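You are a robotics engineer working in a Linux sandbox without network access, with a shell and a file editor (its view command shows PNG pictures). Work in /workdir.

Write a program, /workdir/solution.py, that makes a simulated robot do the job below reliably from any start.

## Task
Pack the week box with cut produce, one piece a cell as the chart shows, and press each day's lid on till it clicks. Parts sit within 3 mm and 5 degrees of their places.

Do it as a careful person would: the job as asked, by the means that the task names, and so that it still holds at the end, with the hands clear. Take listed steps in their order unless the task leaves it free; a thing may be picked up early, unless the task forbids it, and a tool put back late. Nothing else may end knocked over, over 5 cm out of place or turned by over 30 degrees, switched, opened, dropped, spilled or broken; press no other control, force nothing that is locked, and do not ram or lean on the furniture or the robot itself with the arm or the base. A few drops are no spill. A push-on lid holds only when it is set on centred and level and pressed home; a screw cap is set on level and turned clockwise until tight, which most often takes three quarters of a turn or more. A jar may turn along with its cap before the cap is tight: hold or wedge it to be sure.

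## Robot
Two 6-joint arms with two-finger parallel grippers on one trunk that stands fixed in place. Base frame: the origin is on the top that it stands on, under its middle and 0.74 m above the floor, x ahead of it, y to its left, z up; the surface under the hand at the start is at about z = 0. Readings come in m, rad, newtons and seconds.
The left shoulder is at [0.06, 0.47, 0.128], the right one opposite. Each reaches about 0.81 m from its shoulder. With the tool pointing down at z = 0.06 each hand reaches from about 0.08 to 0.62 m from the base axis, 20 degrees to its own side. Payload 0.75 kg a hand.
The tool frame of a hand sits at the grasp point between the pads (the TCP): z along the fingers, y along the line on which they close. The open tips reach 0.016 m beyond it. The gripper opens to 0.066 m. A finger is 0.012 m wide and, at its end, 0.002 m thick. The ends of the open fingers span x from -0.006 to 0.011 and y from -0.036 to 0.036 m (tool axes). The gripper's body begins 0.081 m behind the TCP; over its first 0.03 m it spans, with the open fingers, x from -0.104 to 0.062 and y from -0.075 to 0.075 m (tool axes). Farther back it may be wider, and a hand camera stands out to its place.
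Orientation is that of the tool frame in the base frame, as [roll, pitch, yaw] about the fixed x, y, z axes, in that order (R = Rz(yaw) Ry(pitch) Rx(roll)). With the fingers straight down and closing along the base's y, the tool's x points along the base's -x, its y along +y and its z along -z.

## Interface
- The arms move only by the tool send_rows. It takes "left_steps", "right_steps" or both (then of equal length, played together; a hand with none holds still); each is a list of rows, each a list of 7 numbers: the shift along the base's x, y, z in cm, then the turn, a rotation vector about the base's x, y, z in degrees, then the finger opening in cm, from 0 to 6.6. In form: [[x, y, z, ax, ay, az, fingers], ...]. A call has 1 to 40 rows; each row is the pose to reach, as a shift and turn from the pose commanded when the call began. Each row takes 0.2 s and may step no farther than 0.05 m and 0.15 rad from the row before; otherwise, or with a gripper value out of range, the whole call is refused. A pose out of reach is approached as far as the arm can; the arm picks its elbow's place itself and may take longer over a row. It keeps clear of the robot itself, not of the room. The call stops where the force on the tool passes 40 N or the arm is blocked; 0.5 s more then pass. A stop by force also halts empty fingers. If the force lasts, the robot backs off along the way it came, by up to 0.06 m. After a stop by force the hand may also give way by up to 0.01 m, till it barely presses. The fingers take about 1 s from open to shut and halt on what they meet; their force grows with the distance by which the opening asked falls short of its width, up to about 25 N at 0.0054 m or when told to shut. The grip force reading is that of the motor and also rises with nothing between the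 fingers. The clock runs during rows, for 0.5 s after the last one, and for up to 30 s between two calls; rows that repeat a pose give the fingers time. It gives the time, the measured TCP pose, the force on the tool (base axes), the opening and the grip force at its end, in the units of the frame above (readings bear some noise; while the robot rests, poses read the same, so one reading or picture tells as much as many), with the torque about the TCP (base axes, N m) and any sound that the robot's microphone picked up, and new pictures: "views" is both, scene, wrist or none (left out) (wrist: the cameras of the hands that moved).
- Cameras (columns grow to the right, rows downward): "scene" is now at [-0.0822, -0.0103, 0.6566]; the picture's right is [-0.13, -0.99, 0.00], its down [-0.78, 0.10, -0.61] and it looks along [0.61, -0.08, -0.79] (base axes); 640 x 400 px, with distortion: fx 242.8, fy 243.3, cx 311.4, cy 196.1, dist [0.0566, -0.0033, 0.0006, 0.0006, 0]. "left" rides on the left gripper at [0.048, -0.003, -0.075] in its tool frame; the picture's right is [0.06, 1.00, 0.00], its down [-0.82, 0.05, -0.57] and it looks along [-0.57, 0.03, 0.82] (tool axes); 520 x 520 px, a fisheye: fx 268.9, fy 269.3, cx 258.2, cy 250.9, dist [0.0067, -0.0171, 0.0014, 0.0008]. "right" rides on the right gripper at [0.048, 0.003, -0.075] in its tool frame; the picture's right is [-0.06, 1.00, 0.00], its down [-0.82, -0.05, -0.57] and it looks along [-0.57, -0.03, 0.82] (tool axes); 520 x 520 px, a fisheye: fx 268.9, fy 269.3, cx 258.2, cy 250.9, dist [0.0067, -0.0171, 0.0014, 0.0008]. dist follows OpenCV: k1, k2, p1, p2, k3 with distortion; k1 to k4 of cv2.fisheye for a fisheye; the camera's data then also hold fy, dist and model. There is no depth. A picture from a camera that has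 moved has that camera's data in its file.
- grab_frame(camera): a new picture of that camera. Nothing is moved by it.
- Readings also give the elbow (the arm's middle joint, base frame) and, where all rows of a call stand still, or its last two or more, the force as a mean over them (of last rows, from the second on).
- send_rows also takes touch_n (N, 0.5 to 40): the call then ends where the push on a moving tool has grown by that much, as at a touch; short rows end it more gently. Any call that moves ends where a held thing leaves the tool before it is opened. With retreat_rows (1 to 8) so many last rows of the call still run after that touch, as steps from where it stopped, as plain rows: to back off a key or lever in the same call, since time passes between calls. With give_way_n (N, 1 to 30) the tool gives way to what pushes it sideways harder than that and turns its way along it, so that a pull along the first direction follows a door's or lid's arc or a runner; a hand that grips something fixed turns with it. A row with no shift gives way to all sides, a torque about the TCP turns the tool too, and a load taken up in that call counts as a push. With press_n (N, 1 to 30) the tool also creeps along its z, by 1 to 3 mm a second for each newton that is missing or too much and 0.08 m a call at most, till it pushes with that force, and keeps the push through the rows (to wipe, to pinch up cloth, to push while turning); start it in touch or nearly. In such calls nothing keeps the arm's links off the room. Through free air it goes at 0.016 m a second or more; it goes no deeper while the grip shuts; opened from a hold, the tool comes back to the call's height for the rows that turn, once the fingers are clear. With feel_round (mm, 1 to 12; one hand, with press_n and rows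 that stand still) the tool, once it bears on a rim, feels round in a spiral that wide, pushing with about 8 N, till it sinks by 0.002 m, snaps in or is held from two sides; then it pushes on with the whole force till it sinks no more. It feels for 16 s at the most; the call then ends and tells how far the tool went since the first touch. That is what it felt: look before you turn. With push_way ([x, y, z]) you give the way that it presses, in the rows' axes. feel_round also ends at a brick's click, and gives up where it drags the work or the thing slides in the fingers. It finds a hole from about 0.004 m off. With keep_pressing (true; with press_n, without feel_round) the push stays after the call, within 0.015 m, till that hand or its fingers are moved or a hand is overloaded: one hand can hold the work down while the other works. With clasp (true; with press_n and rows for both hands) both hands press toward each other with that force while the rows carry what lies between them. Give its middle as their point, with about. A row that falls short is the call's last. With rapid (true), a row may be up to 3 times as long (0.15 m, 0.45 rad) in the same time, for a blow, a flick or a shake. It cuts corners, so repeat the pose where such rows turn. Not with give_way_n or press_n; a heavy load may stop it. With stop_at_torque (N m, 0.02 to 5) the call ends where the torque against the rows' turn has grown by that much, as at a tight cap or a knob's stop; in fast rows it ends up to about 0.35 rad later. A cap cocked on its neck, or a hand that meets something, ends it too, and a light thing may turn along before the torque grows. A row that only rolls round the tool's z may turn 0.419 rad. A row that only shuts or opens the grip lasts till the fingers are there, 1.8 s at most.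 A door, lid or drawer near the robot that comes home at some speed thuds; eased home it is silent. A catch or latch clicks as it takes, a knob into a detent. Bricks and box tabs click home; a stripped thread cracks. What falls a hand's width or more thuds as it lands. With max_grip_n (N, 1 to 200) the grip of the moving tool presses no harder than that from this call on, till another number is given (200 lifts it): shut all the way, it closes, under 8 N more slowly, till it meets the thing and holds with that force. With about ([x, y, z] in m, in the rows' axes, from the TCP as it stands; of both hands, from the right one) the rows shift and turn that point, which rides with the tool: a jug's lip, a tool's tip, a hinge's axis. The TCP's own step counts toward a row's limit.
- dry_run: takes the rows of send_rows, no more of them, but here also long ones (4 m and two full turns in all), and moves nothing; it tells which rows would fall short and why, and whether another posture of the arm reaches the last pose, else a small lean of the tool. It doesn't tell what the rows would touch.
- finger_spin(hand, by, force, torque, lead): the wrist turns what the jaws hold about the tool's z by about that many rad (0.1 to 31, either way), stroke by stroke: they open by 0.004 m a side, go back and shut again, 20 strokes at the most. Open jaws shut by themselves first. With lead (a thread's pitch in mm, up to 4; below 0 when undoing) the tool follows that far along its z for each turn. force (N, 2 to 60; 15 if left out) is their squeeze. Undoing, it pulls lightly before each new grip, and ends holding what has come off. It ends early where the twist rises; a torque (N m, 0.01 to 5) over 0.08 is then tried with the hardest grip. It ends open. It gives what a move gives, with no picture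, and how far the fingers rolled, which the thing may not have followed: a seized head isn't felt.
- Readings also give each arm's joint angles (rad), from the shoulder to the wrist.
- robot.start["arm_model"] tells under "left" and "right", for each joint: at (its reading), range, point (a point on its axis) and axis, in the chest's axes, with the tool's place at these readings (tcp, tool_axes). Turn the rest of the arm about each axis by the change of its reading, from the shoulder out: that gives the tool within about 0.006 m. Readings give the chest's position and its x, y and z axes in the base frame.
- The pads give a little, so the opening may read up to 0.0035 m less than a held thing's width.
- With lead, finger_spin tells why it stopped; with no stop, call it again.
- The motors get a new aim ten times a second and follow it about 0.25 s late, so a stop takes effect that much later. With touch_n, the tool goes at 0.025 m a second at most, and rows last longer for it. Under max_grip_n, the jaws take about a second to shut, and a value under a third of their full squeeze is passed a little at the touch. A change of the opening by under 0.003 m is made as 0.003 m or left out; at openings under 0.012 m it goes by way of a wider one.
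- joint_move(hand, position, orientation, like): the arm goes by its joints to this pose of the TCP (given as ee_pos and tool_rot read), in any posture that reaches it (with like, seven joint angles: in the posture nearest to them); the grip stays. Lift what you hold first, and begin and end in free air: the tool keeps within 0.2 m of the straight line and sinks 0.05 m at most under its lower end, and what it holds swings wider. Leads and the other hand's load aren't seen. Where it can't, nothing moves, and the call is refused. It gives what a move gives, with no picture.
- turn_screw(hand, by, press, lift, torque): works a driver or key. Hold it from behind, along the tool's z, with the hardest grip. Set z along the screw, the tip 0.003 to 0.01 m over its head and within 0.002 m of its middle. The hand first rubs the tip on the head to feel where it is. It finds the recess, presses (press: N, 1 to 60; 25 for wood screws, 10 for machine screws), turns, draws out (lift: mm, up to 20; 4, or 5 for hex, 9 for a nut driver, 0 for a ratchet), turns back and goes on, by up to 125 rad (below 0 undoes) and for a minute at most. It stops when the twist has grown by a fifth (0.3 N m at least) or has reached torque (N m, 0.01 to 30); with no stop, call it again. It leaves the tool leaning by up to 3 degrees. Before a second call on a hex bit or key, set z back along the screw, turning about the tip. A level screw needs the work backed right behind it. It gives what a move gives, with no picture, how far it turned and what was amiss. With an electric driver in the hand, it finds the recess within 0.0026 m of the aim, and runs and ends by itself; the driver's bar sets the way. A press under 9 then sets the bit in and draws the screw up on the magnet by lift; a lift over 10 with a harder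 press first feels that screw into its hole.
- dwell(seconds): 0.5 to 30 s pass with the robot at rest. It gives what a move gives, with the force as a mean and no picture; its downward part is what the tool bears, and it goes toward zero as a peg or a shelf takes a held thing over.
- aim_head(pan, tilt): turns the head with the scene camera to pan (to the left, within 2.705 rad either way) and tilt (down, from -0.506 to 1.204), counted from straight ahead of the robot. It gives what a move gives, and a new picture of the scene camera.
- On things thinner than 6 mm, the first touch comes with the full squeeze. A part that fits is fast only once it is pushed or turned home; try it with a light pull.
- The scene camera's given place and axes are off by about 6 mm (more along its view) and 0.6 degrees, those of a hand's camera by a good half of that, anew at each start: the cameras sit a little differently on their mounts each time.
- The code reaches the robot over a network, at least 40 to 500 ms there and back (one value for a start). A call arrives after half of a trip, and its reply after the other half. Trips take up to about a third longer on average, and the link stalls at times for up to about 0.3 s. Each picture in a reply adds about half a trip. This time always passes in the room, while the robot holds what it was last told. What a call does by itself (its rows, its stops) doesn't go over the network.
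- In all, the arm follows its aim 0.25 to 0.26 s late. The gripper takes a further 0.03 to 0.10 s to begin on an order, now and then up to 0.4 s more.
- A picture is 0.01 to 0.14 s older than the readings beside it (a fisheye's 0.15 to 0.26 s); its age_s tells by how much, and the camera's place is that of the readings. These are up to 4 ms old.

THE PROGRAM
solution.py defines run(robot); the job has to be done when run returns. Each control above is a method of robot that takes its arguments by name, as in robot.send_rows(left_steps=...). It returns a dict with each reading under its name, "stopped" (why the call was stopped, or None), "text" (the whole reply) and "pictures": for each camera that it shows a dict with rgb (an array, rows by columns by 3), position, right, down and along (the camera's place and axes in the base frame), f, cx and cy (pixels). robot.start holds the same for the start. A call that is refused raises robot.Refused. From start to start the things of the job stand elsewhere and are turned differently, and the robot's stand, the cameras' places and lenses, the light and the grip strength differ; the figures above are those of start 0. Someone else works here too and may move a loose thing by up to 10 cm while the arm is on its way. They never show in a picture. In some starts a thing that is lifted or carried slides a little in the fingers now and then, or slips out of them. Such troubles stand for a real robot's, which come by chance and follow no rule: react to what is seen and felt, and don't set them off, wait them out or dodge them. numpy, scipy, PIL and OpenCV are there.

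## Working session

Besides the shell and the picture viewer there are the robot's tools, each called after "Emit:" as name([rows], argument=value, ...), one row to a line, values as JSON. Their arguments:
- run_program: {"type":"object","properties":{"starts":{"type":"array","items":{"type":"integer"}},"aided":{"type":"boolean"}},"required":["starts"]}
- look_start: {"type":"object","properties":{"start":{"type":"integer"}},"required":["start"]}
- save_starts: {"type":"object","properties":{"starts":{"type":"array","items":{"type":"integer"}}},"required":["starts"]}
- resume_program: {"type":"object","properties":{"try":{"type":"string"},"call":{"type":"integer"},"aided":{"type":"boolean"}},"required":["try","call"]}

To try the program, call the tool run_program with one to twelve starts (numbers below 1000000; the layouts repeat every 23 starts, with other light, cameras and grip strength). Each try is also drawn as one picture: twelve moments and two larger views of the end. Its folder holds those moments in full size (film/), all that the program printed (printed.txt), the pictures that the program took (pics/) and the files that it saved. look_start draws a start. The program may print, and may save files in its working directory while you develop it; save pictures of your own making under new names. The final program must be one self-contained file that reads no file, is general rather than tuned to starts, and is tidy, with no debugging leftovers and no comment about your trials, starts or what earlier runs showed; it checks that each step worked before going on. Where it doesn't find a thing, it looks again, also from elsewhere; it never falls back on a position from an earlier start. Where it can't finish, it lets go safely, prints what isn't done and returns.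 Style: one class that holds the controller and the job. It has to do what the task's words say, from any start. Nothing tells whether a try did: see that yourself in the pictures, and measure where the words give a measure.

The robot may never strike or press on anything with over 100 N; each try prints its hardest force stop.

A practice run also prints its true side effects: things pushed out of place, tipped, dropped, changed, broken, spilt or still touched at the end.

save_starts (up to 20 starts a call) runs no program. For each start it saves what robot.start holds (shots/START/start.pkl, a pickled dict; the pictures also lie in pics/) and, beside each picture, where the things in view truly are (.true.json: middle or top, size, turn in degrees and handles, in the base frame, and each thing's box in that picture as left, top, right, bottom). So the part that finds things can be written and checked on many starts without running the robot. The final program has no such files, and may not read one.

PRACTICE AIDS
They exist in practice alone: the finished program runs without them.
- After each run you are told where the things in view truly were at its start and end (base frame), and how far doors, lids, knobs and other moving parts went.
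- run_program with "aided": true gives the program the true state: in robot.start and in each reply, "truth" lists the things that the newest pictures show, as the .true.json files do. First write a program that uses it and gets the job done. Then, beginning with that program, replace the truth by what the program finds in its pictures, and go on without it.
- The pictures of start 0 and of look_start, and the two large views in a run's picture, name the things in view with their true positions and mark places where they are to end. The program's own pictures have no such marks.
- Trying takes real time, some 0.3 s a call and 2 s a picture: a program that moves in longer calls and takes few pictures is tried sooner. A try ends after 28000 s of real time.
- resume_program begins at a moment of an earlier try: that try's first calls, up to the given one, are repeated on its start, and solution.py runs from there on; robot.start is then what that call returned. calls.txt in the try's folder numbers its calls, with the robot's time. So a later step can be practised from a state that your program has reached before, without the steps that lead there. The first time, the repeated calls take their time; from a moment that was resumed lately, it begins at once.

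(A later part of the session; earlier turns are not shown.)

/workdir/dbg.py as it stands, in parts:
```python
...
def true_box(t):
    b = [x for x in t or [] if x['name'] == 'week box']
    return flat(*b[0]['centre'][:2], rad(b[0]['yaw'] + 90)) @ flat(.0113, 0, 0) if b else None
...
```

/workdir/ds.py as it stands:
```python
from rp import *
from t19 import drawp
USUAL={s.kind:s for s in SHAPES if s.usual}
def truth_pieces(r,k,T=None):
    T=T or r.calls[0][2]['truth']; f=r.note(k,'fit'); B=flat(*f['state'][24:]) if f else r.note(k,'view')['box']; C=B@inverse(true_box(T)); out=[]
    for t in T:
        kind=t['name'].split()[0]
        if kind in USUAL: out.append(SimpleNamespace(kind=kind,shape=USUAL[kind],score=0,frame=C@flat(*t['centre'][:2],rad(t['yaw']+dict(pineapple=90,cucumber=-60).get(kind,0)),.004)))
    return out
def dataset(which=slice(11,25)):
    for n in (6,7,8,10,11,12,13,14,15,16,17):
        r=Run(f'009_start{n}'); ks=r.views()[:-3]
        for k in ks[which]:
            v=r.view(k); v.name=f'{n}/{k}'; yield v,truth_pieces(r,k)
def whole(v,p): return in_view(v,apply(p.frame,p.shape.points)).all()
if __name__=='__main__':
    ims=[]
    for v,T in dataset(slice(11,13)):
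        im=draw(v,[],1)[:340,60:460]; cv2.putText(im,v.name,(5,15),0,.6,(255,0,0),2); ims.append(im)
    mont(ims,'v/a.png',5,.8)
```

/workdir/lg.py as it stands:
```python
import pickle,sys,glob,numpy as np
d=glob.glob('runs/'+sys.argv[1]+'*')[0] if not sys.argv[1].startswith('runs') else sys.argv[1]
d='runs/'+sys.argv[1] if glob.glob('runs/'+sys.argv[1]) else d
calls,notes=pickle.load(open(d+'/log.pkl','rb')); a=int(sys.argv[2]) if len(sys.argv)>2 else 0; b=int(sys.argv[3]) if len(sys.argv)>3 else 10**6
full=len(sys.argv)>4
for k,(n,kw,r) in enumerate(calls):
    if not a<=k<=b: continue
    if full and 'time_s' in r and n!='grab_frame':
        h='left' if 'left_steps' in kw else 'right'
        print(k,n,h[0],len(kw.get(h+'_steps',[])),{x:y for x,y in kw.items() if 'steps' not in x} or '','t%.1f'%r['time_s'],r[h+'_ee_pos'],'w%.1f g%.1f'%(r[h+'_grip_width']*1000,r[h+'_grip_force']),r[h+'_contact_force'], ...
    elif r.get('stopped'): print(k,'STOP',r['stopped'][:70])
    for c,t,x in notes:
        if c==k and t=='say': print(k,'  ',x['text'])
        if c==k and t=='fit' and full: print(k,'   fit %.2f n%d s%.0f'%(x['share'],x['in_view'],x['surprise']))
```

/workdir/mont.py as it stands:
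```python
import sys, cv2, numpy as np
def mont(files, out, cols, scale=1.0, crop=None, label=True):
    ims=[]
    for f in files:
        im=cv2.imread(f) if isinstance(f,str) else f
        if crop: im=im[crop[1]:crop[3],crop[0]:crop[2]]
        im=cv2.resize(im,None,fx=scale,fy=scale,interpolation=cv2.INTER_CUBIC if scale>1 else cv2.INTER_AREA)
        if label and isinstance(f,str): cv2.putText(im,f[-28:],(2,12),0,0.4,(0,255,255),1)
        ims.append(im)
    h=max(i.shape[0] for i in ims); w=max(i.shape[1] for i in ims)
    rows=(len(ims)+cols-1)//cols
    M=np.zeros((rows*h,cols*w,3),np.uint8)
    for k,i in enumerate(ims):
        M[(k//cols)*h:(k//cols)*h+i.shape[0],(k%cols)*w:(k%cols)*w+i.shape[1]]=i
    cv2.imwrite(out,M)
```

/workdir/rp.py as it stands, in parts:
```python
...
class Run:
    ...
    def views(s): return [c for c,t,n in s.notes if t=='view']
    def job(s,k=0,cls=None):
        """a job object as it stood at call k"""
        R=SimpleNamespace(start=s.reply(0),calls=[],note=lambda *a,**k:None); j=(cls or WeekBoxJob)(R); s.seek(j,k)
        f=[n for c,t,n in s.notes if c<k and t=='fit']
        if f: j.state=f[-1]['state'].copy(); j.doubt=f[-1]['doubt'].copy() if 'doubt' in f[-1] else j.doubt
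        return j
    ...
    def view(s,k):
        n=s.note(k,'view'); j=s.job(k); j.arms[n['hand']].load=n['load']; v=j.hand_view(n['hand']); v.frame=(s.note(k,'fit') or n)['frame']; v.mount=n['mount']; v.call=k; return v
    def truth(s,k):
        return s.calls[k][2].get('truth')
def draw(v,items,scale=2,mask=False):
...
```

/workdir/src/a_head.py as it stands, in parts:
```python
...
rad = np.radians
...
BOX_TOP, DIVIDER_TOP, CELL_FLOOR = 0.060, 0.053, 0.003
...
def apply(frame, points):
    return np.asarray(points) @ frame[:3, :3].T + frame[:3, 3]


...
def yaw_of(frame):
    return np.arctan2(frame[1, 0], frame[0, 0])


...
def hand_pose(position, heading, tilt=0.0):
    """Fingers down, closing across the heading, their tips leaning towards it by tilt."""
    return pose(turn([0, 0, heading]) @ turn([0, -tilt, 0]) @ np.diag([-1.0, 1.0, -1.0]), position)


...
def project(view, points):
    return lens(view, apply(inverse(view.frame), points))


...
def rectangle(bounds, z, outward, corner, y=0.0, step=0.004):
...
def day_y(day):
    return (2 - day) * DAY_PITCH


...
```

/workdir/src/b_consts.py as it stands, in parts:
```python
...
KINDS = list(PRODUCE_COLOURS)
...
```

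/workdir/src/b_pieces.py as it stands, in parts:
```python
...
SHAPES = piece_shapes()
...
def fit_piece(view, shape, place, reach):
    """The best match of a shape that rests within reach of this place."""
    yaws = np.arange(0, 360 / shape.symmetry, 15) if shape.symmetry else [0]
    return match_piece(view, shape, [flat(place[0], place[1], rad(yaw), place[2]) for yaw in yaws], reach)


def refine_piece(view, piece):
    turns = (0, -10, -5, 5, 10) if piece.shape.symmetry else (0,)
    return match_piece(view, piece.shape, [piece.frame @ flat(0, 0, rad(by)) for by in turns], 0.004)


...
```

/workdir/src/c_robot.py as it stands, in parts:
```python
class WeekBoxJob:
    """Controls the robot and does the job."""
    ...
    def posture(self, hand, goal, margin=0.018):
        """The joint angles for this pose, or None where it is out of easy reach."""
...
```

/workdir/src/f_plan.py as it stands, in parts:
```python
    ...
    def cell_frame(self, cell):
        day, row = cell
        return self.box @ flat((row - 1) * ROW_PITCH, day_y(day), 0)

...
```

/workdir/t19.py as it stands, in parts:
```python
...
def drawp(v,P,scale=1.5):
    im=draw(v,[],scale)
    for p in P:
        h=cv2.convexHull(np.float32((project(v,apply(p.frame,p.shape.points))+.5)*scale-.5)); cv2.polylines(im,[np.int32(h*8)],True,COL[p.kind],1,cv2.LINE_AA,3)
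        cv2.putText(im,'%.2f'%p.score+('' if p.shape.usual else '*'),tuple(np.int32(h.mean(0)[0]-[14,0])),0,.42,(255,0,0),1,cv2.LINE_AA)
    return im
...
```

```bash
cd /workdir && ls runs | tail -30; ls runs/011_start2 runs/011_start2/pics | head -80; python3 lg.py 011_start2 | tail -20; python3 lg.py 011_start4 | tail -12; cat rp.py; cat t19.py
```

```text
004_start3
005_start3
005_start8
006_start1
006_start2
007_start2
007_start4
008_start4
008_start5
009_start10
009_start11
009_start12
009_start13
009_start14
009_start15
009_start16
009_start17
009_start6
009_start7
009_start8
009_start9
010_start1
010_start2
010_start9
011_start1
011_start2
011_start3
011_start4
011_start5
011_start6
runs/011_start2:
calls.txt
film
film.png
log.pkl
pics
printed.txt
solution.py

runs/011_start2/pics:
000_left.json
000_left.png
000_right.json
000_right.png
000_scene.json
000_scene.png
004_scene.json
004_scene.png
007_right.json
007_right.png
009_right.json
009_right.png
012_right.json
012_right.png
014_right.json
014_right.png
017_right.json
017_right.png
019_right.json
019_right.png
022_right.json
022_right.png
024_right.json
024_right.png
027_right.json
027_right.png
031_left.json
031_left.png
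033_left.json
033_left.png
036_left.json
036_left.png
039_left.json
039_left.png
041_left.json
041_left.png
044_left.json
044_left.png
047_left.json
047_left.png
050_left.json
050_left.png
060_left.json
060_left.png
068_left.json
068_left.png
070_left.json
070_left.png
078_left.json
078_left.png
086_left.json
086_left.png
088_left.json
088_left.png
098_left.json
098_left.png
105_left.json
105_left.png
107_left.json
107_left.png
116_left.json
116_left.png
124_left.json
124_left.png
128_right.json
128_right.png
137_right.json
137_right.png
145_right.json
145_right.png
101    look right apple app 0.72 off 4
101    pick right apple [0.225 0.156] h75 t24 c2.3
107    held 25.0 hang 2.6
116    cell (1, 1) None
119    look left carrot car 0.77 off 3
119    pick left carrot [0.353 0.09 ] h-70 t18 c1.3
124    held 29.8 hang 6.9
134    cell (1, 2) None
136    look left cucumber cuc 0.80 off 3
136    pick left cucumber [0.421 0.155] h-45 t0 c0.0
140    held 38.7 hang 19.5
148    look right cucumber cuc 0.84 off 2
148    pick right cucumber [0.234 0.083] h60 t6 c0.4
154    held 39.0 hang 23.3
163    cell (2, 0) None
166    look left kale kal 0.82 off 3
166    pick left kale [0.484 0.157] h-90 t0 c0.3
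171    held 33.0 hang 13.7
179    look right kale kal 0.84 off 5
179    pick right kale [0.229 0.082] h85 t6 c0.4
36    look left apple app 0.84 off 1
36    pick left apple [0.252 0.09 ] h-105 t0 c2.7
42    held 24.4 hang 0.2
50    cell (0, 0) None
52    look left cucumber cuc 0.82 off 2
52    pick left cucumber [0.441 0.1  ] h-40 t6 c0.4
57    held 39.7 hang 20.2
66    cell (0, 1) None
68    look left kale kal 0.82 off 2
68    pick left kale [0.506 0.104] h-100 t12 c1.2
import pickle, glob, sys, os, numpy as np, cv2, time, json
from mont import mont
np.set_printoptions(suppress=True,linewidth=200,precision=4)
def source(): return ''.join(open(p).read() for p in sorted(glob.glob('/workdir/src/[a-y]_*.py')))
exec(source()); exec(open('/workdir/dbg.py').read())
class Run:
    def __init__(s,d):
        s.d=d if os.path.isdir(d) else glob.glob('/workdir/runs/'+d+'*')[0]; s.calls,s.notes=pickle.load(open(s.d+'/log.pkl','rb'))
        nums=sorted({int(os.path.basename(f).split('_')[0]) for f in glob.glob(s.d+'/pics/*.png')}); ks=[k for k,c in enumerate(s.calls) if isinstance(c[2],dict) and c[2].get('pictures')]
        if len(nums)!=len(ks): print('picture count',len(nums),len(ks))
        s.num=dict(zip(ks,nums))
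    def reply(s,k):
        r=dict(s.calls[k][2])
        if r.get('pictures'):
            r['pictures']={c:dict(p,rgb=cv2.imread(f'{s.d}/pics/{s.num[k]:03d}_{c}.png')[...,::-1].copy()) for c,p in r['pictures'].items()}
        return r
    def reading(s,k):
        while 'time_s' not in s.calls[k][2]: k-=1
        return s.calls[k][2]
    def note(s,k,tag):
        n=[n for c,t,n in s.notes if c==k and t==tag]; return n[-1] if n else None
    def views(s): return [c for c,t,n in s.notes if t=='view']
    def job(s,k=0,cls=None):
        """a job object as it stood at call k"""
        R=SimpleNamespace(start=s.reply(0),calls=[],note=lambda *a,**k:None); j=(cls or WeekBoxJob)(R); s.seek(j,k)
        f=[n for c,t,n in s.notes if c<k and t=='fit']
        if f: j.state=f[-1]['state'].copy(); j.doubt=f[-1]['doubt'].copy() if 'doubt' in f[-1] else j.doubt
        return j
    def seek(s,j,k):
        j.reading=s.reading(k); j.robot.grab_frame=lambda camera: s.reply(k)
    def view(s,k):
        n=s.note(k,'view'); j=s.job(k); j.arms[n['hand']].load=n['load']; v=j.hand_view(n['hand']); v.frame=(s.note(k,'fit') or n)['frame']; v.mount=n['mount']; v.call=k; return v
    def truth(s,k):
        return s.calls[k][2].get('truth')
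def draw(v,items,scale=2,mask=False):
    im=v.rgb[...,::-1].copy()
    if mask: im=(im*(0.5+0.5*v.mask[...,None])).astype(np.uint8)
    im=cv2.resize(im,None,fx=scale,fy=scale,interpolation=cv2.INTER_CUBIC)
    for P,col in items:
        for p in project(v,np.asarray(P).reshape(-1,3)):
            cv2.circle(im,(int((p[0]+.5)*scale*8-4),int((p[1]+.5)*scale*8-4)),6,col,-1,cv2.LINE_AA,3)
    return im
from rp import *
COL=dict(apple=(0,0,255),carrot=(0,140,255),cucumber=(0,255,0),kale=(255,255,0),pineapple=(255,0,255))
def drawp(v,P,scale=1.5):
    im=draw(v,[],scale)
    for p in P:
        h=cv2.convexHull(np.float32((project(v,apply(p.frame,p.shape.points))+.5)*scale-.5)); cv2.polylines(im,[np.int32(h*8)],True,COL[p.kind],1,cv2.LINE_AA,3)
        cv2.putText(im,'%.2f'%p.score+('' if p.shape.usual else '*'),tuple(np.int32(h.mean(0)[0]-[14,0])),0,.42,(255,0,0),1,cv2.LINE_AA)
    return im
if __name__=='__main__':
  ims=[]
  for n,i in (('006_start2',11),('006_start2',13),('008_start5',22),('008_start4',20)):
    r=Run(n); v=r.view(r.views()[i]); t=time.time()
    P=find_pieces(v,plane_points((.17,.55,.04,.32),.04,.004).reshape(-1,3),[s for s in SHAPES if s.usual]); print(len(P),time.time()-t)
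    ims.append(drawp(v,P))
  mont(ims,'v/a.png',2)
```

```bash
cd /workdir && python3 lg.py 011_start4 66 80 f; python3 lg.py 011_start2 175 200 f; cat > t40.py <<'E'
from t19 import *
for n in ('011_start4','011_start2'):
    r=Run(n)
    print(n,len(r.calls))
    for k in range(len(r.calls)-14,len(r.calls)):
        t=r.truth(k)
        if t: print(k,r.calls[k][0],[(x['name'],np.round(x['centre'],3).tolist()) for x in t if x['name'].startswith('kale')])
E
python3 t40.py
```

```text
66    fit 0.82 n688 s1
66    cell (0, 1) None
67 send_rows l 13  t152.2 [0.5012, 0.1272, 0.0999] w65.6 g0.0 [-7.5, 6.7, -3.1]  
68    look left kale kal 0.82 off 2
68    pick left kale [0.506 0.104] h-100 t12 c1.2
69 send_rows l 8  t155.2 [0.5045, 0.1215, 0.0639] w49.6 g0.1 [-9.0, 6.0, -2.4]  
70 send_rows l 6  t157.1 [0.5039, 0.1144, 0.0323] w49.6 g0.0 [3.1, -1.9, -1.3]  
71 send_rows l 8 {'max_grip_n': 15} t161.2 [0.504, 0.1144, 0.0326] w0.0 g20.7 [3.4, -2.5, -0.7]  
72 send_rows l 6  t163.7 [0.504, 0.1143, 0.0326] w49.5 g0.1 [4.3, -2.7, 0.1]  
175 send_rows l 5  t380.7 [0.2315, 0.0865, 0.0329] w49.9 g0.0 [1.5, -3.7, 0.6]  
176 send_rows l 10  t383.5 [0.2304, 0.0874, 0.1158] w49.9 g0.0 [-2.2, 4.2, -3.0]  
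177 send_rows l 25  t390.1 [0.2414, 0.38, 0.2499] w65.9 g0.0 [-1.0, 1.4, 1.0]  
178 send_rows r 22  t395.2 [0.2253, 0.0838, 0.1032] w65.9 g0.1 [-4.7, -16.3, -3.3]  
179    look right kale kal 0.84 off 5
179    pick right kale [0.229 0.082] h85 t6 c0.4
180 send_rows r 6  t397.6 [0.2259, 0.0838, 0.0608] w50.2 g0.1 [0.8, 1.5, 0.1]  
181 send_rows r 4  t399.1 [0.2265, 0.0798, 0.0559] w50.2 g0.1 [-0.4, 1.2, -1.2]  
182 send_rows r 4  t400.6 [0.2278, 0.0824, 0.06] w50.2 g0.0 [3.8, 12.1, 0.4]  
183 send_rows r 4  t402.1 [0.2274, 0.0828, 0.0638] w50.2 g0.1 [1.2, 5.4, -0.6]  
184 send_rows r 6  t404.0 [0.2295, 0.0857, 0.0387] w50.2 g0.1 [-4.9, -14.0, -1.0]  
185 send_rows r 8 {'max_grip_n': 15} t408.1 [0.2298, 0.086, 0.0381] w0.0 g0.5 [-2.3, -10.4, -1.5]  
186 send_rows r 6  t410.5 [0.2297, 0.0863, 0.0381] w49.6 g0.1 [-1.4, -0.2, 0.3]  
011_start4 73
59 grab_frame [('kale floret', [0.495, 0.252, 0.023]), ('kale floret', [0.499, 0.181, 0.023]), ('kale floret', [0.502, 0.108, 0.023])]
60 send_rows [('kale floret', [0.495, 0.252, 0.023]), ('kale floret', [0.499, 0.181, 0.023]), ('kale floret', [0.502, 0.108, 0.023])]
61 send_rows [('kale floret', [0.495, 0.252, 0.023]), ('kale floret', [0.499, 0.181, 0.023]), ('kale floret', [0.502, 0.108, 0.023])]
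62 send_rows [('kale floret', [0.495, 0.252, 0.023]), ('kale floret', [0.499, 0.181, 0.023]), ('kale floret', [0.502, 0.108, 0.023])]
63 send_rows [('kale floret', [0.495, 0.252, 0.023]), ('kale floret', [0.499, 0.181, 0.023]), ('kale floret', [0.502, 0.108, 0.023])]
64 send_rows [('kale floret', [0.495, 0.252, 0.023]), ('kale floret', [0.499, 0.181, 0.023]), ('kale floret', [0.502, 0.108, 0.023])]
65 send_rows [('kale floret', [0.495, 0.252, 0.023]), ('kale floret', [0.499, 0.181, 0.023]), ('kale floret', [0.502, 0.108, 0.023])]
66 grab_frame [('kale floret', [0.495, 0.252, 0.023]), ('kale floret', [0.499, 0.181, 0.023]), ('kale floret', [0.502, 0.108, 0.023])]
67 send_rows [('kale floret', [0.495, 0.252, 0.023]), ('kale floret', [0.499, 0.181, 0.023]), ('kale floret', [0.502, 0.108, 0.023])]
68 grab_frame [('kale floret', [0.495, 0.252, 0.023]), ('kale floret', [0.499, 0.181, 0.023]), ('kale floret', [0.502, 0.108, 0.023])]
69 send_rows [('kale floret', [0.495, 0.252, 0.023]), ('kale floret', [0.499, 0.181, 0.023]), ('kale floret', [0.452, 0.101, 0.023])]
70 send_rows [('kale floret', [0.495, 0.252, 0.023]), ('kale floret', [0.499, 0.181, 0.023]), ('kale floret', [0.452, 0.101, 0.023])]
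71 send_rows [('kale floret', [0.495, 0.252, 0.023]), ('kale floret', [0.499, 0.181, 0.023]), ('kale floret', [0.452, 0.101, 0.023])]
72 send_rows [('kale floret', [0.495, 0.252, 0.023]), ('kale floret', [0.499, 0.181, 0.023]), ('kale floret', [0.452, 0.101, 0.023])]
011_start2 187
173 send_rows [('kale floret', [0.486, 0.228, 0.023]), ('kale floret', [0.231, 0.086, 0.053]), ('kale floret', [0.311, -0.027, 0.023])]
174 send_rows [('kale floret', [0.486, 0.228, 0.023]), ('kale floret', [0.232, 0.085, 0.023]), ('kale floret', [0.311, -0.027, 0.023])]
175 send_rows [('kale floret', [0.486, 0.228, 0.023]), ('kale floret', [0.232, 0.085, 0.023]), ('kale floret', [0.311, -0.027, 0.023])]
176 send_rows [('kale floret', [0.486, 0.228, 0.023]), ('kale floret', [0.232, 0.085, 0.023]), ('kale floret', [0.311, -0.027, 0.023])]
177 send_rows [('kale floret', [0.486, 0.228, 0.023]), ('kale floret', [0.232, 0.085, 0.023]), ('kale floret', [0.311, -0.027, 0.023])]
178 send_rows [('kale floret', [0.486, 0.228, 0.023]), ('kale floret', [0.232, 0.085, 0.023]), ('kale floret', [0.311, -0.027, 0.023])]
179 grab_frame [('kale floret', [0.486, 0.228, 0.023]), ('kale floret', [0.232, 0.085, 0.023]), ('kale floret', [0.311, -0.027, 0.023])]
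180 send_rows [('kale floret', [0.486, 0.228, 0.023]), ('kale floret', [0.249, 0.133, 0.023]), ('kale floret', [0.311, -0.027, 0.023])]
181 send_rows [('kale floret', [0.486, 0.228, 0.023]), ('kale floret', [0.249, 0.133, 0.023]), ('kale floret', [0.311, -0.027, 0.023])]
182 send_rows [('kale floret', [0.486, 0.228, 0.023]), ('kale floret', [0.249, 0.133, 0.023]), ('kale floret', [0.311, -0.027, 0.023])]
183 send_rows [('kale floret', [0.486, 0.228, 0.023]), ('kale floret', [0.249, 0.133, 0.023]), ('kale floret', [0.311, -0.027, 0.023])]
184 send_rows [('kale floret', [0.486, 0.228, 0.023]), ('kale floret', [0.249, 0.133, 0.023]), ('kale floret', [0.311, -0.027, 0.023])]
185 send_rows [('kale floret', [0.486, 0.228, 0.023]), ('kale floret', [0.249, 0.133, 0.023]), ('kale floret', [0.311, -0.027, 0.023])]
186 send_rows [('kale floret', [0.486, 0.228, 0.023]), ('kale floret', [0.249, 0.133, 0.023]), ('kale floret', [0.311, -0.027, 0.023])]
```

```bash
cd /workdir && cat > t41.py <<'E'
from t19 import *
ims=[]
for n in ('011_start2','011_start6','010_start9'):
    r=Run(n)
    for c,t,x in r.notes:
        if t=='cell':
            v=r.view(c); j=r.job(c+1); F=j.cell_frame(x['cell'])
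            P=apply(F,rectangle((-.029,.029,-.029,.029),.06,1,0,step=.01)[:,0])
            im=draw(v,[(P,(0,255,0))],1)
            m=project(v,apply(F,[0,0,.04])).astype(int)
            ims.append(im[max(m[1]-110,0):max(m[1]-110,0)+220,max(m[0]-110,0):max(m[0]-110,0)+220])
print(len(ims)); mont(ims,'v/a.png',6)
E
python3 t41.py
```

```text
21
```

View /workdir/v/a.png

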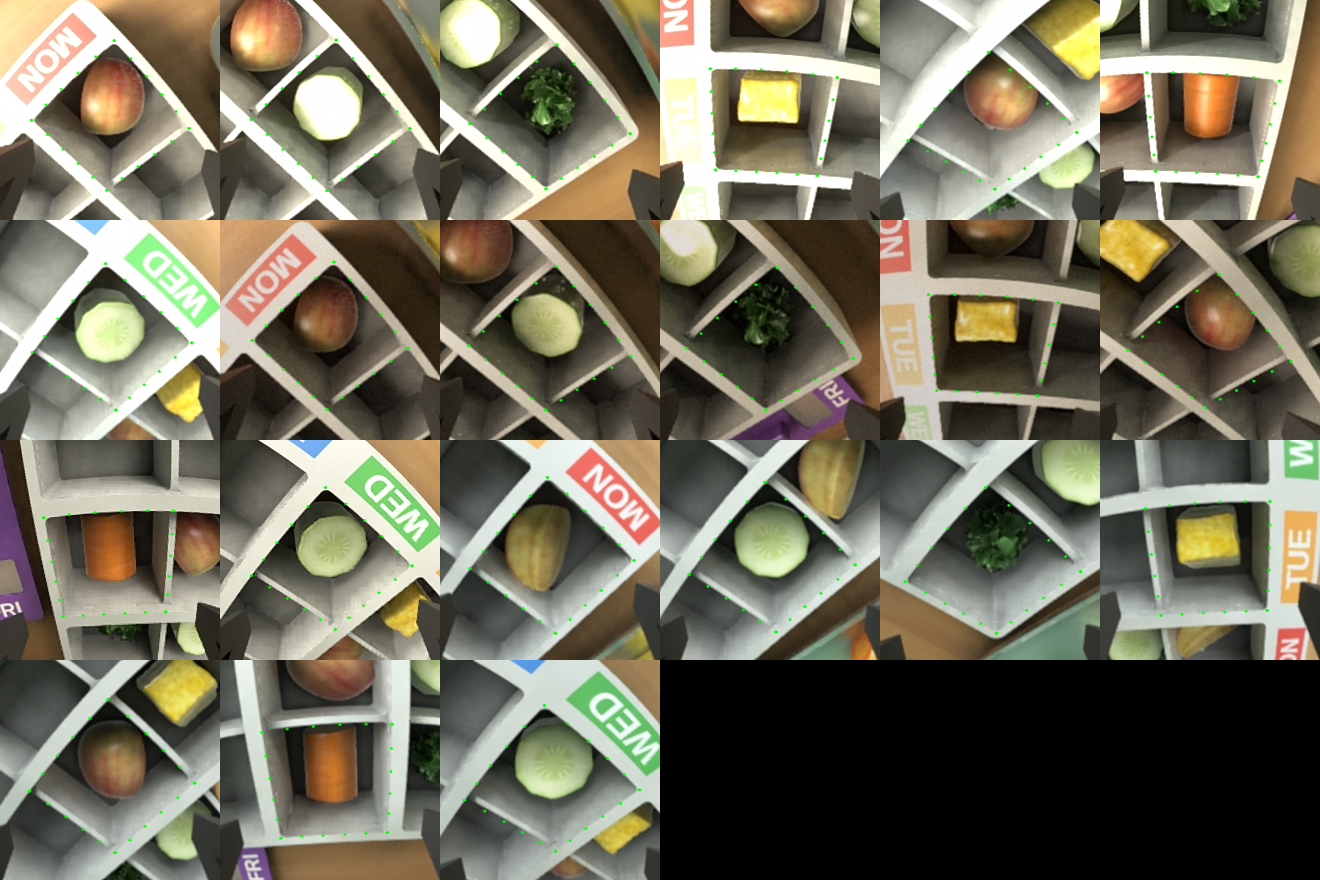

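```bash
cd /workdir && cat > t42.py <<'E'
from t19 import *
import collections
pos=collections.defaultdict(list); neg=collections.defaultdict(list); wrong=collections.defaultdict(list)
def holds(v,F,kind,z=CELL_FLOOR):
    return max((refine_piece(v,fit_piece(v,s,apply(F,[0,0,z]),.012)) for s in SHAPES if s.kind==kind),key=lambda p:p.score)
for n in sorted(glob.glob('runs/01[01]_*')):
    r=Run(n)
    for c,t,x in r.notes:
        if t=='cell':
            v=r.view(c); j=r.job(c+1); F=j.cell_frame(x['cell'])
            pos[x['kind']].append(holds(v,F,x['kind']).score)
            for k in KINDS:
                if k!=x['kind']: wrong[x['kind'],k].append(holds(v,F,k).score)
            d,row=x['cell']
            if row<2:
                for k in KINDS: neg[k].append(holds(v,j.cell_frame((d,row+1)),k).score)
for k in KINDS: print(k,np.sort(pos[k]).round(2),'empty max %.2f'%max(neg[k]),{b:round(float(max(s)),2) for (a,b),s in wrong.items() if a==k})
E
time python3 t42.py
```

```text
apple [0.16 0.46 0.52 0.61 0.61 0.62 0.65 0.65 0.67 0.68 0.68 0.7  0.72 0.74 0.79 0.84 0.84] empty max 0.38 {'carrot': 0.6, 'cucumber': 0.27, 'kale': 0.11, 'pineapple': 0.58}
carrot [0.58 0.66 0.68 0.78 0.79 0.8 ] empty max 0.30 {'apple': 0.61, 'cucumber': 0.27, 'kale': 0.06, 'pineapple': 0.23}
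cucumber [0.76 0.76 0.79 0.81 0.81 0.83 0.84 0.84 0.85 0.85 0.87 0.87 0.88 0.9 ] empty max 0.39 {'apple': 0.56, 'carrot': 0.32, 'kale': 0.29, 'pineapple': 0.45}
kale [0.75 0.78 0.79 0.79 0.8  0.8  0.81 0.81 0.84] empty max 0.16 {'apple': 0.23, 'carrot': 0.15, 'cucumber': 0.29, 'pineapple': 0.24}
pineapple [0.54 0.57 0.62 0.63 0.71 0.71 0.74 0.82] empty max 0.24 {'apple': 0.43, 'carrot': 0.42, 'cucumber': 0.55, 'kale': 0.18}
real	0m31.186s
user	0m29.184s
sys	0m2.235s
```

```bash
cd /workdir && cat > t43.py <<'E'
from t19 import *
def holds(v,F,kind,z=CELL_FLOOR):
    return max((refine_piece(v,fit_piece(v,s,apply(F,[0,0,z]),.012)) for s in SHAPES if s.kind==kind),key=lambda p:p.score)
ims=[]
for n in sorted(glob.glob('runs/01[01]_*')):
    r=Run(n)
    for c,t,x in r.notes:
        if t=='cell' and x['kind']=='apple':
            v=r.view(c); j=r.job(c+1); F=j.cell_frame(x['cell']); p=holds(v,F,'apple')
            if p.score<.55: ims.append(drawp(v,[p],1)); print(n,c,p.score)
r=Run('010_start2'); print(len(r.calls)); 
mont(ims,'v/a.png',3)
E
time python3 t43.py; python3 lg.py 010_start2 100 200 f | tail -12; ls runs/010_start2/film
```

```text
runs/010_start9 51 0.16315429
runs/011_start1 55 0.51515687
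runs/011_start4 50 0.4623648
131
123    fit 0.90 n840 s0
123    cell (1, 1) None
124 send_rows l 13  t261.5 [0.3425, 0.1158, 0.1032] w65.6 g0.1 [-1.7, 1.5, -1.8]  
125    fit 0.94 n354 s1
125    look left carrot car 0.77 off 2
125    pick left carrot [0.352 0.089] h-70 t18 c1.3
126 send_rows l 5  t263.9 [0.349, 0.1057, 0.0615] w49.9 g0.1 [-1.2, -0.1, -0.9]  
127 send_rows l 6  t265.8 [0.3536, 0.0977, 0.0263] w46.7 g0.1 [-0.5, 2.8, -1.6]  
128 send_rows l 8 {'max_grip_n': 6} t269.1 [0.3538, 0.0974, 0.0268] w31.0 g5.4 [-0.7, 1.9, 0.1]  
129 send_rows l 9  t271.6 [0.3479, 0.1111, 0.1001] w31.0 g5.2 [-0.3, 0.4, -1.2]  
129    held 31.0 hang 7.2
130 send_rows l 11  t274.4 [0.3145, -0.0843, 0.0984] w13.1 g0.0 [-2.7, 5.4, -1.6] stopped in row 9 (left hand): the held thing left the tool; the commanded pose is now the measured one 
00_0s.png
01_12s.png
02_36s.png
03_59s.png
04_79s.png
05_95s.png
06_120s.png
07_147s.png
08_174s.png
09_205s.png
10_243s.png
11_274s.png
real	0m6.972s
user	0m6.389s
sys	0m0.804s
```

View /workdir/v/a.png

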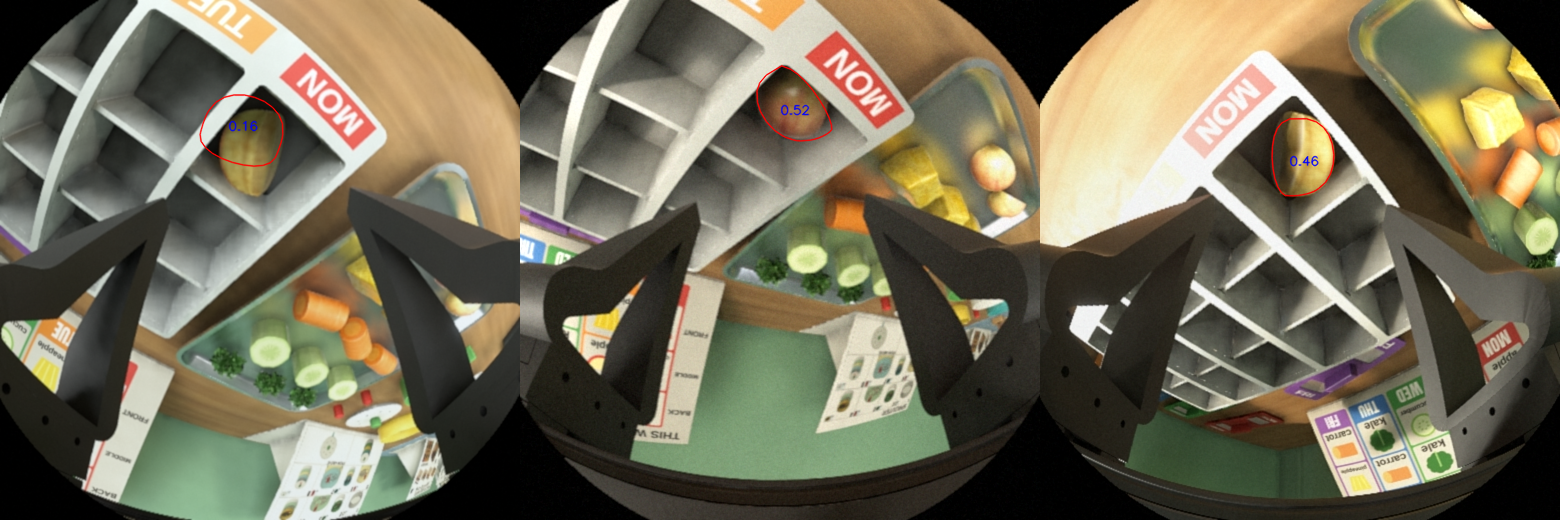

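```bash
cd /workdir && cat > t44.py <<'E'
from t19 import *
ims=[]
for n in ('009_start6','009_start9'):
    r=Run(n)
    for k in r.views()[-3:]: ims.append(draw(r.view(k),[],1))
mont(ims,'v/a.png',3)
import json
for t in json.load(open(glob.glob('shots/0/pics/*scene.true.json')[0] if glob.glob('shots/0/pics/*scene.true.json') else glob.glob('shots/0/*scene*.true.json')[0])) :
    if 'lid' in str(t)[:60] or 'week' in str(t)[:60]: print(t)
E
time python3 t44.py; cat t32.py | head -50
```

```text
from ds import *
ims=[]; np.set_printoptions(precision=3)
for n in (6,7,8,13,14,17):
    r=Run(f'009_start{n}'); v=make_view(r.reply(3)['pictures']['scene'])
    s,L=scan_for_lid(v,1,flat(.4,-.25,0),(.3,.4),rad(np.arange(0,180,6))); print(n,s,L[:2,3])
    c,C=scan_for_chart(v,flat(.56,-.1,0),(.15,.21),rad(np.arange(-20,21,5)))
    for w in (v,r.view(r.views()[0])):
        c2,C2=scan_for_chart(w,flat(*C[:2,3],0),(.04,.04),rad(np.arange(-10,11,2.5))) if w is not v else (c,C); print('  ',c2,C2[:3,3])
        im=sample(w.rgb,project(w,apply(C2,plane_points((0,.28,-.21,.18),.001))))[::-1,::-1,::-1].copy()
        for x in CHART_ROWS:
            for y in CHART_COLUMNS: cv2.circle(im,(int(180-y*1000),int(280-x*1000)),1,(255,0,0))
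        ims.append(im)
mont(ims,'v/a.png',4,1)
real	0m1.702s
user	0m1.387s
sys	0m0.212s
```

View /workdir/v/a.png

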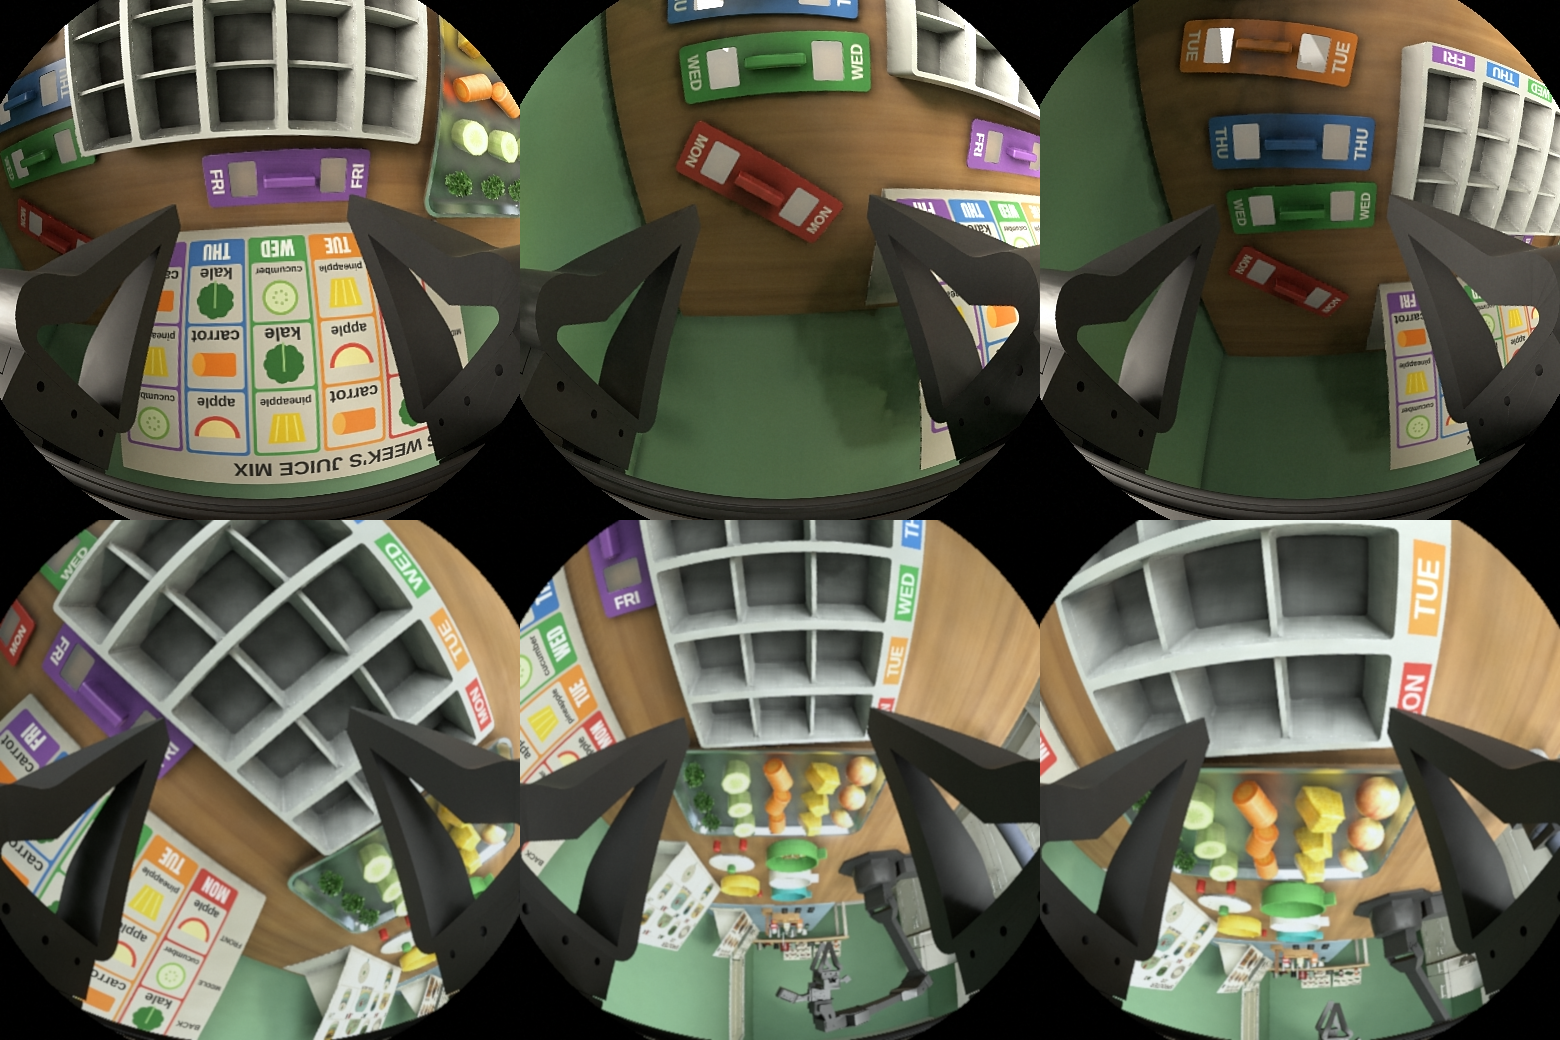

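```bash
cd /workdir && cat ds.py | head -60; cat t34.py | head -40
```

```text
from rp import *
from t19 import drawp
USUAL={s.kind:s for s in SHAPES if s.usual}
def truth_pieces(r,k,T=None):
    T=T or r.calls[0][2]['truth']; f=r.note(k,'fit'); B=flat(*f['state'][24:]) if f else r.note(k,'view')['box']; C=B@inverse(true_box(T)); out=[]
    for t in T:
        kind=t['name'].split()[0]
        if kind in USUAL: out.append(SimpleNamespace(kind=kind,shape=USUAL[kind],score=0,frame=C@flat(*t['centre'][:2],rad(t['yaw']+dict(pineapple=90,cucumber=-60).get(kind,0)),.004)))
    return out
def dataset(which=slice(11,25)):
    for n in (6,7,8,10,11,12,13,14,15,16,17):
        r=Run(f'009_start{n}'); ks=r.views()[:-3]
        for k in ks[which]:
            v=r.view(k); v.name=f'{n}/{k}'; yield v,truth_pieces(r,k)
def whole(v,p): return in_view(v,apply(p.frame,p.shape.points)).all()
if __name__=='__main__':
    ims=[]
    for v,T in dataset(slice(11,13)):
        im=draw(v,[],1)[:340,60:460]; cv2.putText(im,v.name,(5,15),0,.6,(255,0,0),2); ims.append(im)
    mont(ims,'v/a.png',5,.8)
from ds import *
CH={(d,r):k for d,l in enumerate(('apple cucumber kale','pineapple apple carrot','cucumber kale pineapple','kale carrot apple','carrot pineapple cucumber')) for r,k in enumerate(l.split())}
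for n in sys.argv[1:]:
    start=pickle.load(open(f'shots/{n}/start.pkl','rb')); T=json.load(open(glob.glob(f'shots/{n}/pics/*scene*.true.json')[0]))
    T=T if isinstance(T,list) else T['things']
    j=WeekBoxJob(SimpleNamespace(start=start)); B=true_box(T); j.state[24:]=*B[:2,3],yaw_of(B); j.chart=CH
    j.pieces=[SimpleNamespace(kind=k,shape=USUAL[k],score=1,frame=flat(*t['centre'][:2],rad(t['yaw']+dict(pineapple=90,cucumber=-60).get(k,0)),.004)) for t in T for k in [t['name'].split()[0]] if k in USUAL]
    if len(j.pieces)<15: print(n,'only',len(j.pieces)); continue
    c=np.mean([p.frame[:3,3] for p in j.pieces],0); A,K=(np.mean([p.frame[:3,3] for p in j.pieces if p.kind==k],0) for k in('apple','kale')); j.tray=flat(c[0],c[1],np.arctan2(*(K-A)[1::-1]))
    j.card=flat(.565,B[1,3]+.035,0)@pose(turn([0,CHART_LEAN-np.pi/2,0])); out=[]; t0=time.time()
    for cell in CH:
        for _ in range(3):
            p=j.next_plan(cell)
            if p is None: out.append('NONE'); break
            g=p.grasp; out.append('%s%s%s t%d c%.1f'%(g.hand[0].upper(),g.piece.kind[:2],'~' if p.spot is not None else '>%d%d h%d'%(*cell,np.degrees(wrap(yaw_of(p.inner)+np.pi))),np.degrees(g.tilt)+.5,p.cost))
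            if p.spot is None: j.forget(g.piece); j.packed.add(cell); break
            g.piece.frame=p.spot@inverse(g.goal)@g.piece.frame
    print(n,'%.0fs'%(time.time()-t0),len(out),' | '.join(out))
```

```bash
cd /workdir && cat > t45.py <<'E'
from ds import *
for n in range(23):
    start=pickle.load(open(f'shots/{n}/start.pkl','rb')); T=json.load(open(glob.glob(f'shots/{n}/pics/*scene*.true.json')[0]))
    T=T if isinstance(T,list) else T['things']
    if n==0: print([t for t in T if 'lid' in t['name']][:2], [t['name'] for t in T])
    j=WeekBoxJob(SimpleNamespace(start=start)); B=true_box(T); j.state[24:]=*B[:2,3],yaw_of(B)
    out=[]
    for day in (0,1):
        o=[]
        for h in (0,180):
            ok=[t for t in (-20,-10,0,6,12,18,24) if all(j.posture('right',B@hand_pose((0,day_y(day),z),rad(h),rad(t))) is not None for z in (.065,.11))]
            o.append(ok)
        out.append(o)
    L={t['name'][:3]:(np.round(t['centre'][:2],2).tolist(),round(t['yaw'])) for t in T if 'lid' in t['name']}
    print(n,B[:2,3].round(3),round(np.degrees(yaw_of(B))),out[0],L.get('Mon') or L.get('red') or L)
E
python3 t45.py
```

```text
[] ['week box', 'kale floret', 'cucumber round', 'apple wedge', 'carrot stub', 'apple wedge', 'pineapple cube', 'pineapple cube', 'kale floret', 'cucumber round', 'apple wedge', 'carrot stub', 'kale floret', 'cucumber round', 'pineapple cube', 'carrot stub']
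0 [ 0.326 -0.153] -5 [[-10, 0, 6, 12, 18, 24], [-20, -10, 0, 6, 12]] {}
1 [ 0.334 -0.143] -7 [[0, 6, 12, 18, 24], [-20, -10, 0, 6]] {}
2 [ 0.259 -0.161] 4 [[-20, -10, 0, 6, 12, 18, 24], [-20, -10, 0, 6, 12, 18, 24]] {}
3 [ 0.34  -0.162] 1 [[-10, 0, 6, 12, 18, 24], [-20, -10, 0, 6, 12]] {}
4 [ 0.295 -0.166] -3 [[-20, -10, 0, 6, 12, 18, 24], [-20, -10, 0, 6, 12, 18, 24]] {}
5 [ 0.275 -0.164] 2 [[-20, -10, 0, 6, 12, 18, 24], [-20, -10, 0, 6, 12, 18, 24]] {}
6 [ 0.354 -0.16 ] -2 [[0, 6, 12, 18, 24], [-20, -10, 0, 6]] {}
7 [ 0.307 -0.16 ] -5 [[-20, -10, 0, 6, 12, 18, 24], [-20, -10, 0, 6, 12, 18, 24]] {}
8 [ 0.306 -0.142] -2 [[-10, 0, 6, 12, 18, 24], [-20, -10, 0, 6, 12, 18]] {}
9 [ 0.345 -0.257] 3 [[-20, -10, 0, 6, 12, 18, 24], [-20, -10, 0, 6, 12, 18, 24]] {}
10 [ 0.283 -0.164] 0 [[-20, -10, 0, 6, 12, 18, 24], [-20, -10, 0, 6, 12, 18, 24]] {}
11 [ 0.308 -0.157] 2 [[-20, -10, 0, 6, 12, 18, 24], [-20, -10, 0, 6, 12, 18, 24]] {}
12 [ 0.324 -0.146] -6 [[-10, 0, 6, 12, 18, 24], [-20, -10, 0, 6, 12]] {}
13 [ 0.316 -0.155] 4 [[-20, -10, 0, 6, 12, 18, 24], [-20, -10, 0, 6, 12, 18]] {}
14 [ 0.303 -0.146] 9 [[-20, -10, 0, 6, 12, 18, 24], [-20, -10, 0, 6, 12, 18, 24]] {}
15 [ 0.276 -0.145] 5 [[-20, -10, 0, 6, 12, 18, 24], [-20, -10, 0, 6, 12, 18, 24]] {}
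16 [ 0.317 -0.157] -4 [[-20, -10, 0, 6, 12, 18, 24], [-20, -10, 0, 6, 12, 18]] {}
17 [ 0.353 -0.153] 2 [[0, 6, 12, 18, 24], [-20, -10, 0, 6]] {}
18 [ 0.351 -0.142] 0 [[0, 6, 12, 18, 24], [-20, -10, 0]] {}
19 [ 0.271 -0.146] -5 [[-20, -10, 0, 6, 12, 18, 24], [-20, -10, 0, 6, 12, 18, 24]] {}
20 [ 0.331 -0.159] -6 [[-10, 0, 6, 12, 18, 24], [-20, -10, 0, 6, 12]] {}
21 [ 0.325 -0.15 ] -1 [[-10, 0, 6, 12, 18, 24], [-20, -10, 0, 6, 12]] {}
22 [ 0.319 -0.141] 11 [[-10, 0, 6, 12, 18, 24], [-20, -10, 0, 6, 12, 18]] {}
```

```bash
cd /workdir && python3 -c "
import json,glob
T=json.load(open(glob.glob('shots/0/pics/*scene*.true.json')[0])); print(type(T)); T=T if isinstance(T,list) else T['things']; print(T[0]); print(T[1])
"; cat runs/011_start2/printed.txt; tail -5 runs/011_start2/calls.txt; cat t31.py | head -40
```

```text
<class 'dict'>
{'name': 'week box', 'centre': [0.315, -0.152, 0.03], 'size': [0.332, 0.212, 0.06], 'yaw': -95.0, 'tilt': 0, 'foot_top_z': [0.0, 0.06], 'box': [285, 182, 409, 257]}
{'name': 'kale floret', 'centre': [0.481, 0.237, 0.023], 'size': [0.048, 0.037, 0.038], 'yaw': -88.0, 'tilt': 0, 'foot_top_z': [0.004, 0.042], 'box': [209, 184, 224, 196]}
15 0.6307458
ce(cell,j.next_plan(cell))
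    ~~~~~~~~~^^^^^^^^^^^^^^^^^^^^^^^^
  File "solution.py", line 1322, in advance
    self.pick(plan.grasp)
    ~~~~~~~~~^^^^^^^^^^^^
  File "solution.py", line 1372, in pick
    super().pick(grasp); self.say('held %.1f hang %.1f' % (grasp.held * 1000, grasp.hang * 1000))
    ~~~~~~~~~~~~^^^^^^^
  File "solution.py", line 1238, in pick
    raise Setback(f"the grip on the {piece.kind} is {1000 * width:.0f} mm wide")
<run_path>.Setback: the grip on the kale is 0 mm wide

7 410.5 187
182 400.6 s send_rows
183 402.1 s send_rows
184 404.0 s send_rows
185 408.1 s send_rows
186 410.5 s send_rows
from ds import *
ims=[]; np.set_printoptions(precision=3)
for n in range(6,18):
    r=Run(f'009_start{n}'); v=make_view(r.reply(3)['pictures']['scene']); t=time.time()
    s,T=scan_for_tray(v,flat(.33,.1,0),(.2,.3)); t1=time.time()
    L=[scan_for_lid(v,d,flat(.4,-.25,0),(.3,.4),rad(np.arange(0,180,6))) for d in range(5)]; t2=time.time()
    c,C=scan_for_chart(v,flat(.56,-.1,0),(.15,.21),rad(np.arange(-20,21,5))); t3=time.time()
    print(n,'tray %.2f'%s,T[:2,3],'lids',np.array([l[0] for l in L]),'chart %.2f'%c,C[:3,3],'t %.1f %.1f %.1f'%(t1-t,t2-t1,t3-t2))
    items=[(apply(T,rectangle(TRAY_OUTLINE,TRAY_RIM,1,.02,step=.02)[:,0]),(255,0,0))]+[(apply(l[1],rectangle(LID_OUTLINE,LID_PLATE,1,.0,step=.015)[:,0]),(255,255,0)) for l in L]+[(apply(C,[(x,y,0) for x in CHART_ROWS for y in CHART_COLUMNS]),(0,0,0))]
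    ims.append(draw(v,items,1.2)[:400,120:620])
    if n!=9:
        w=r.view(r.views()[11]); T2,sh=fit_tray(w,T); c=np.mean([p.frame[:3,3] for p in truth_pieces(r,r.views()[11])],0); print('   fit %.2f'%sh,(T2[:2,3]-c[:2])*1000,(T[:2,3]-c[:2])*1000)
mont(ims,'v/a.png',4,.85)
```

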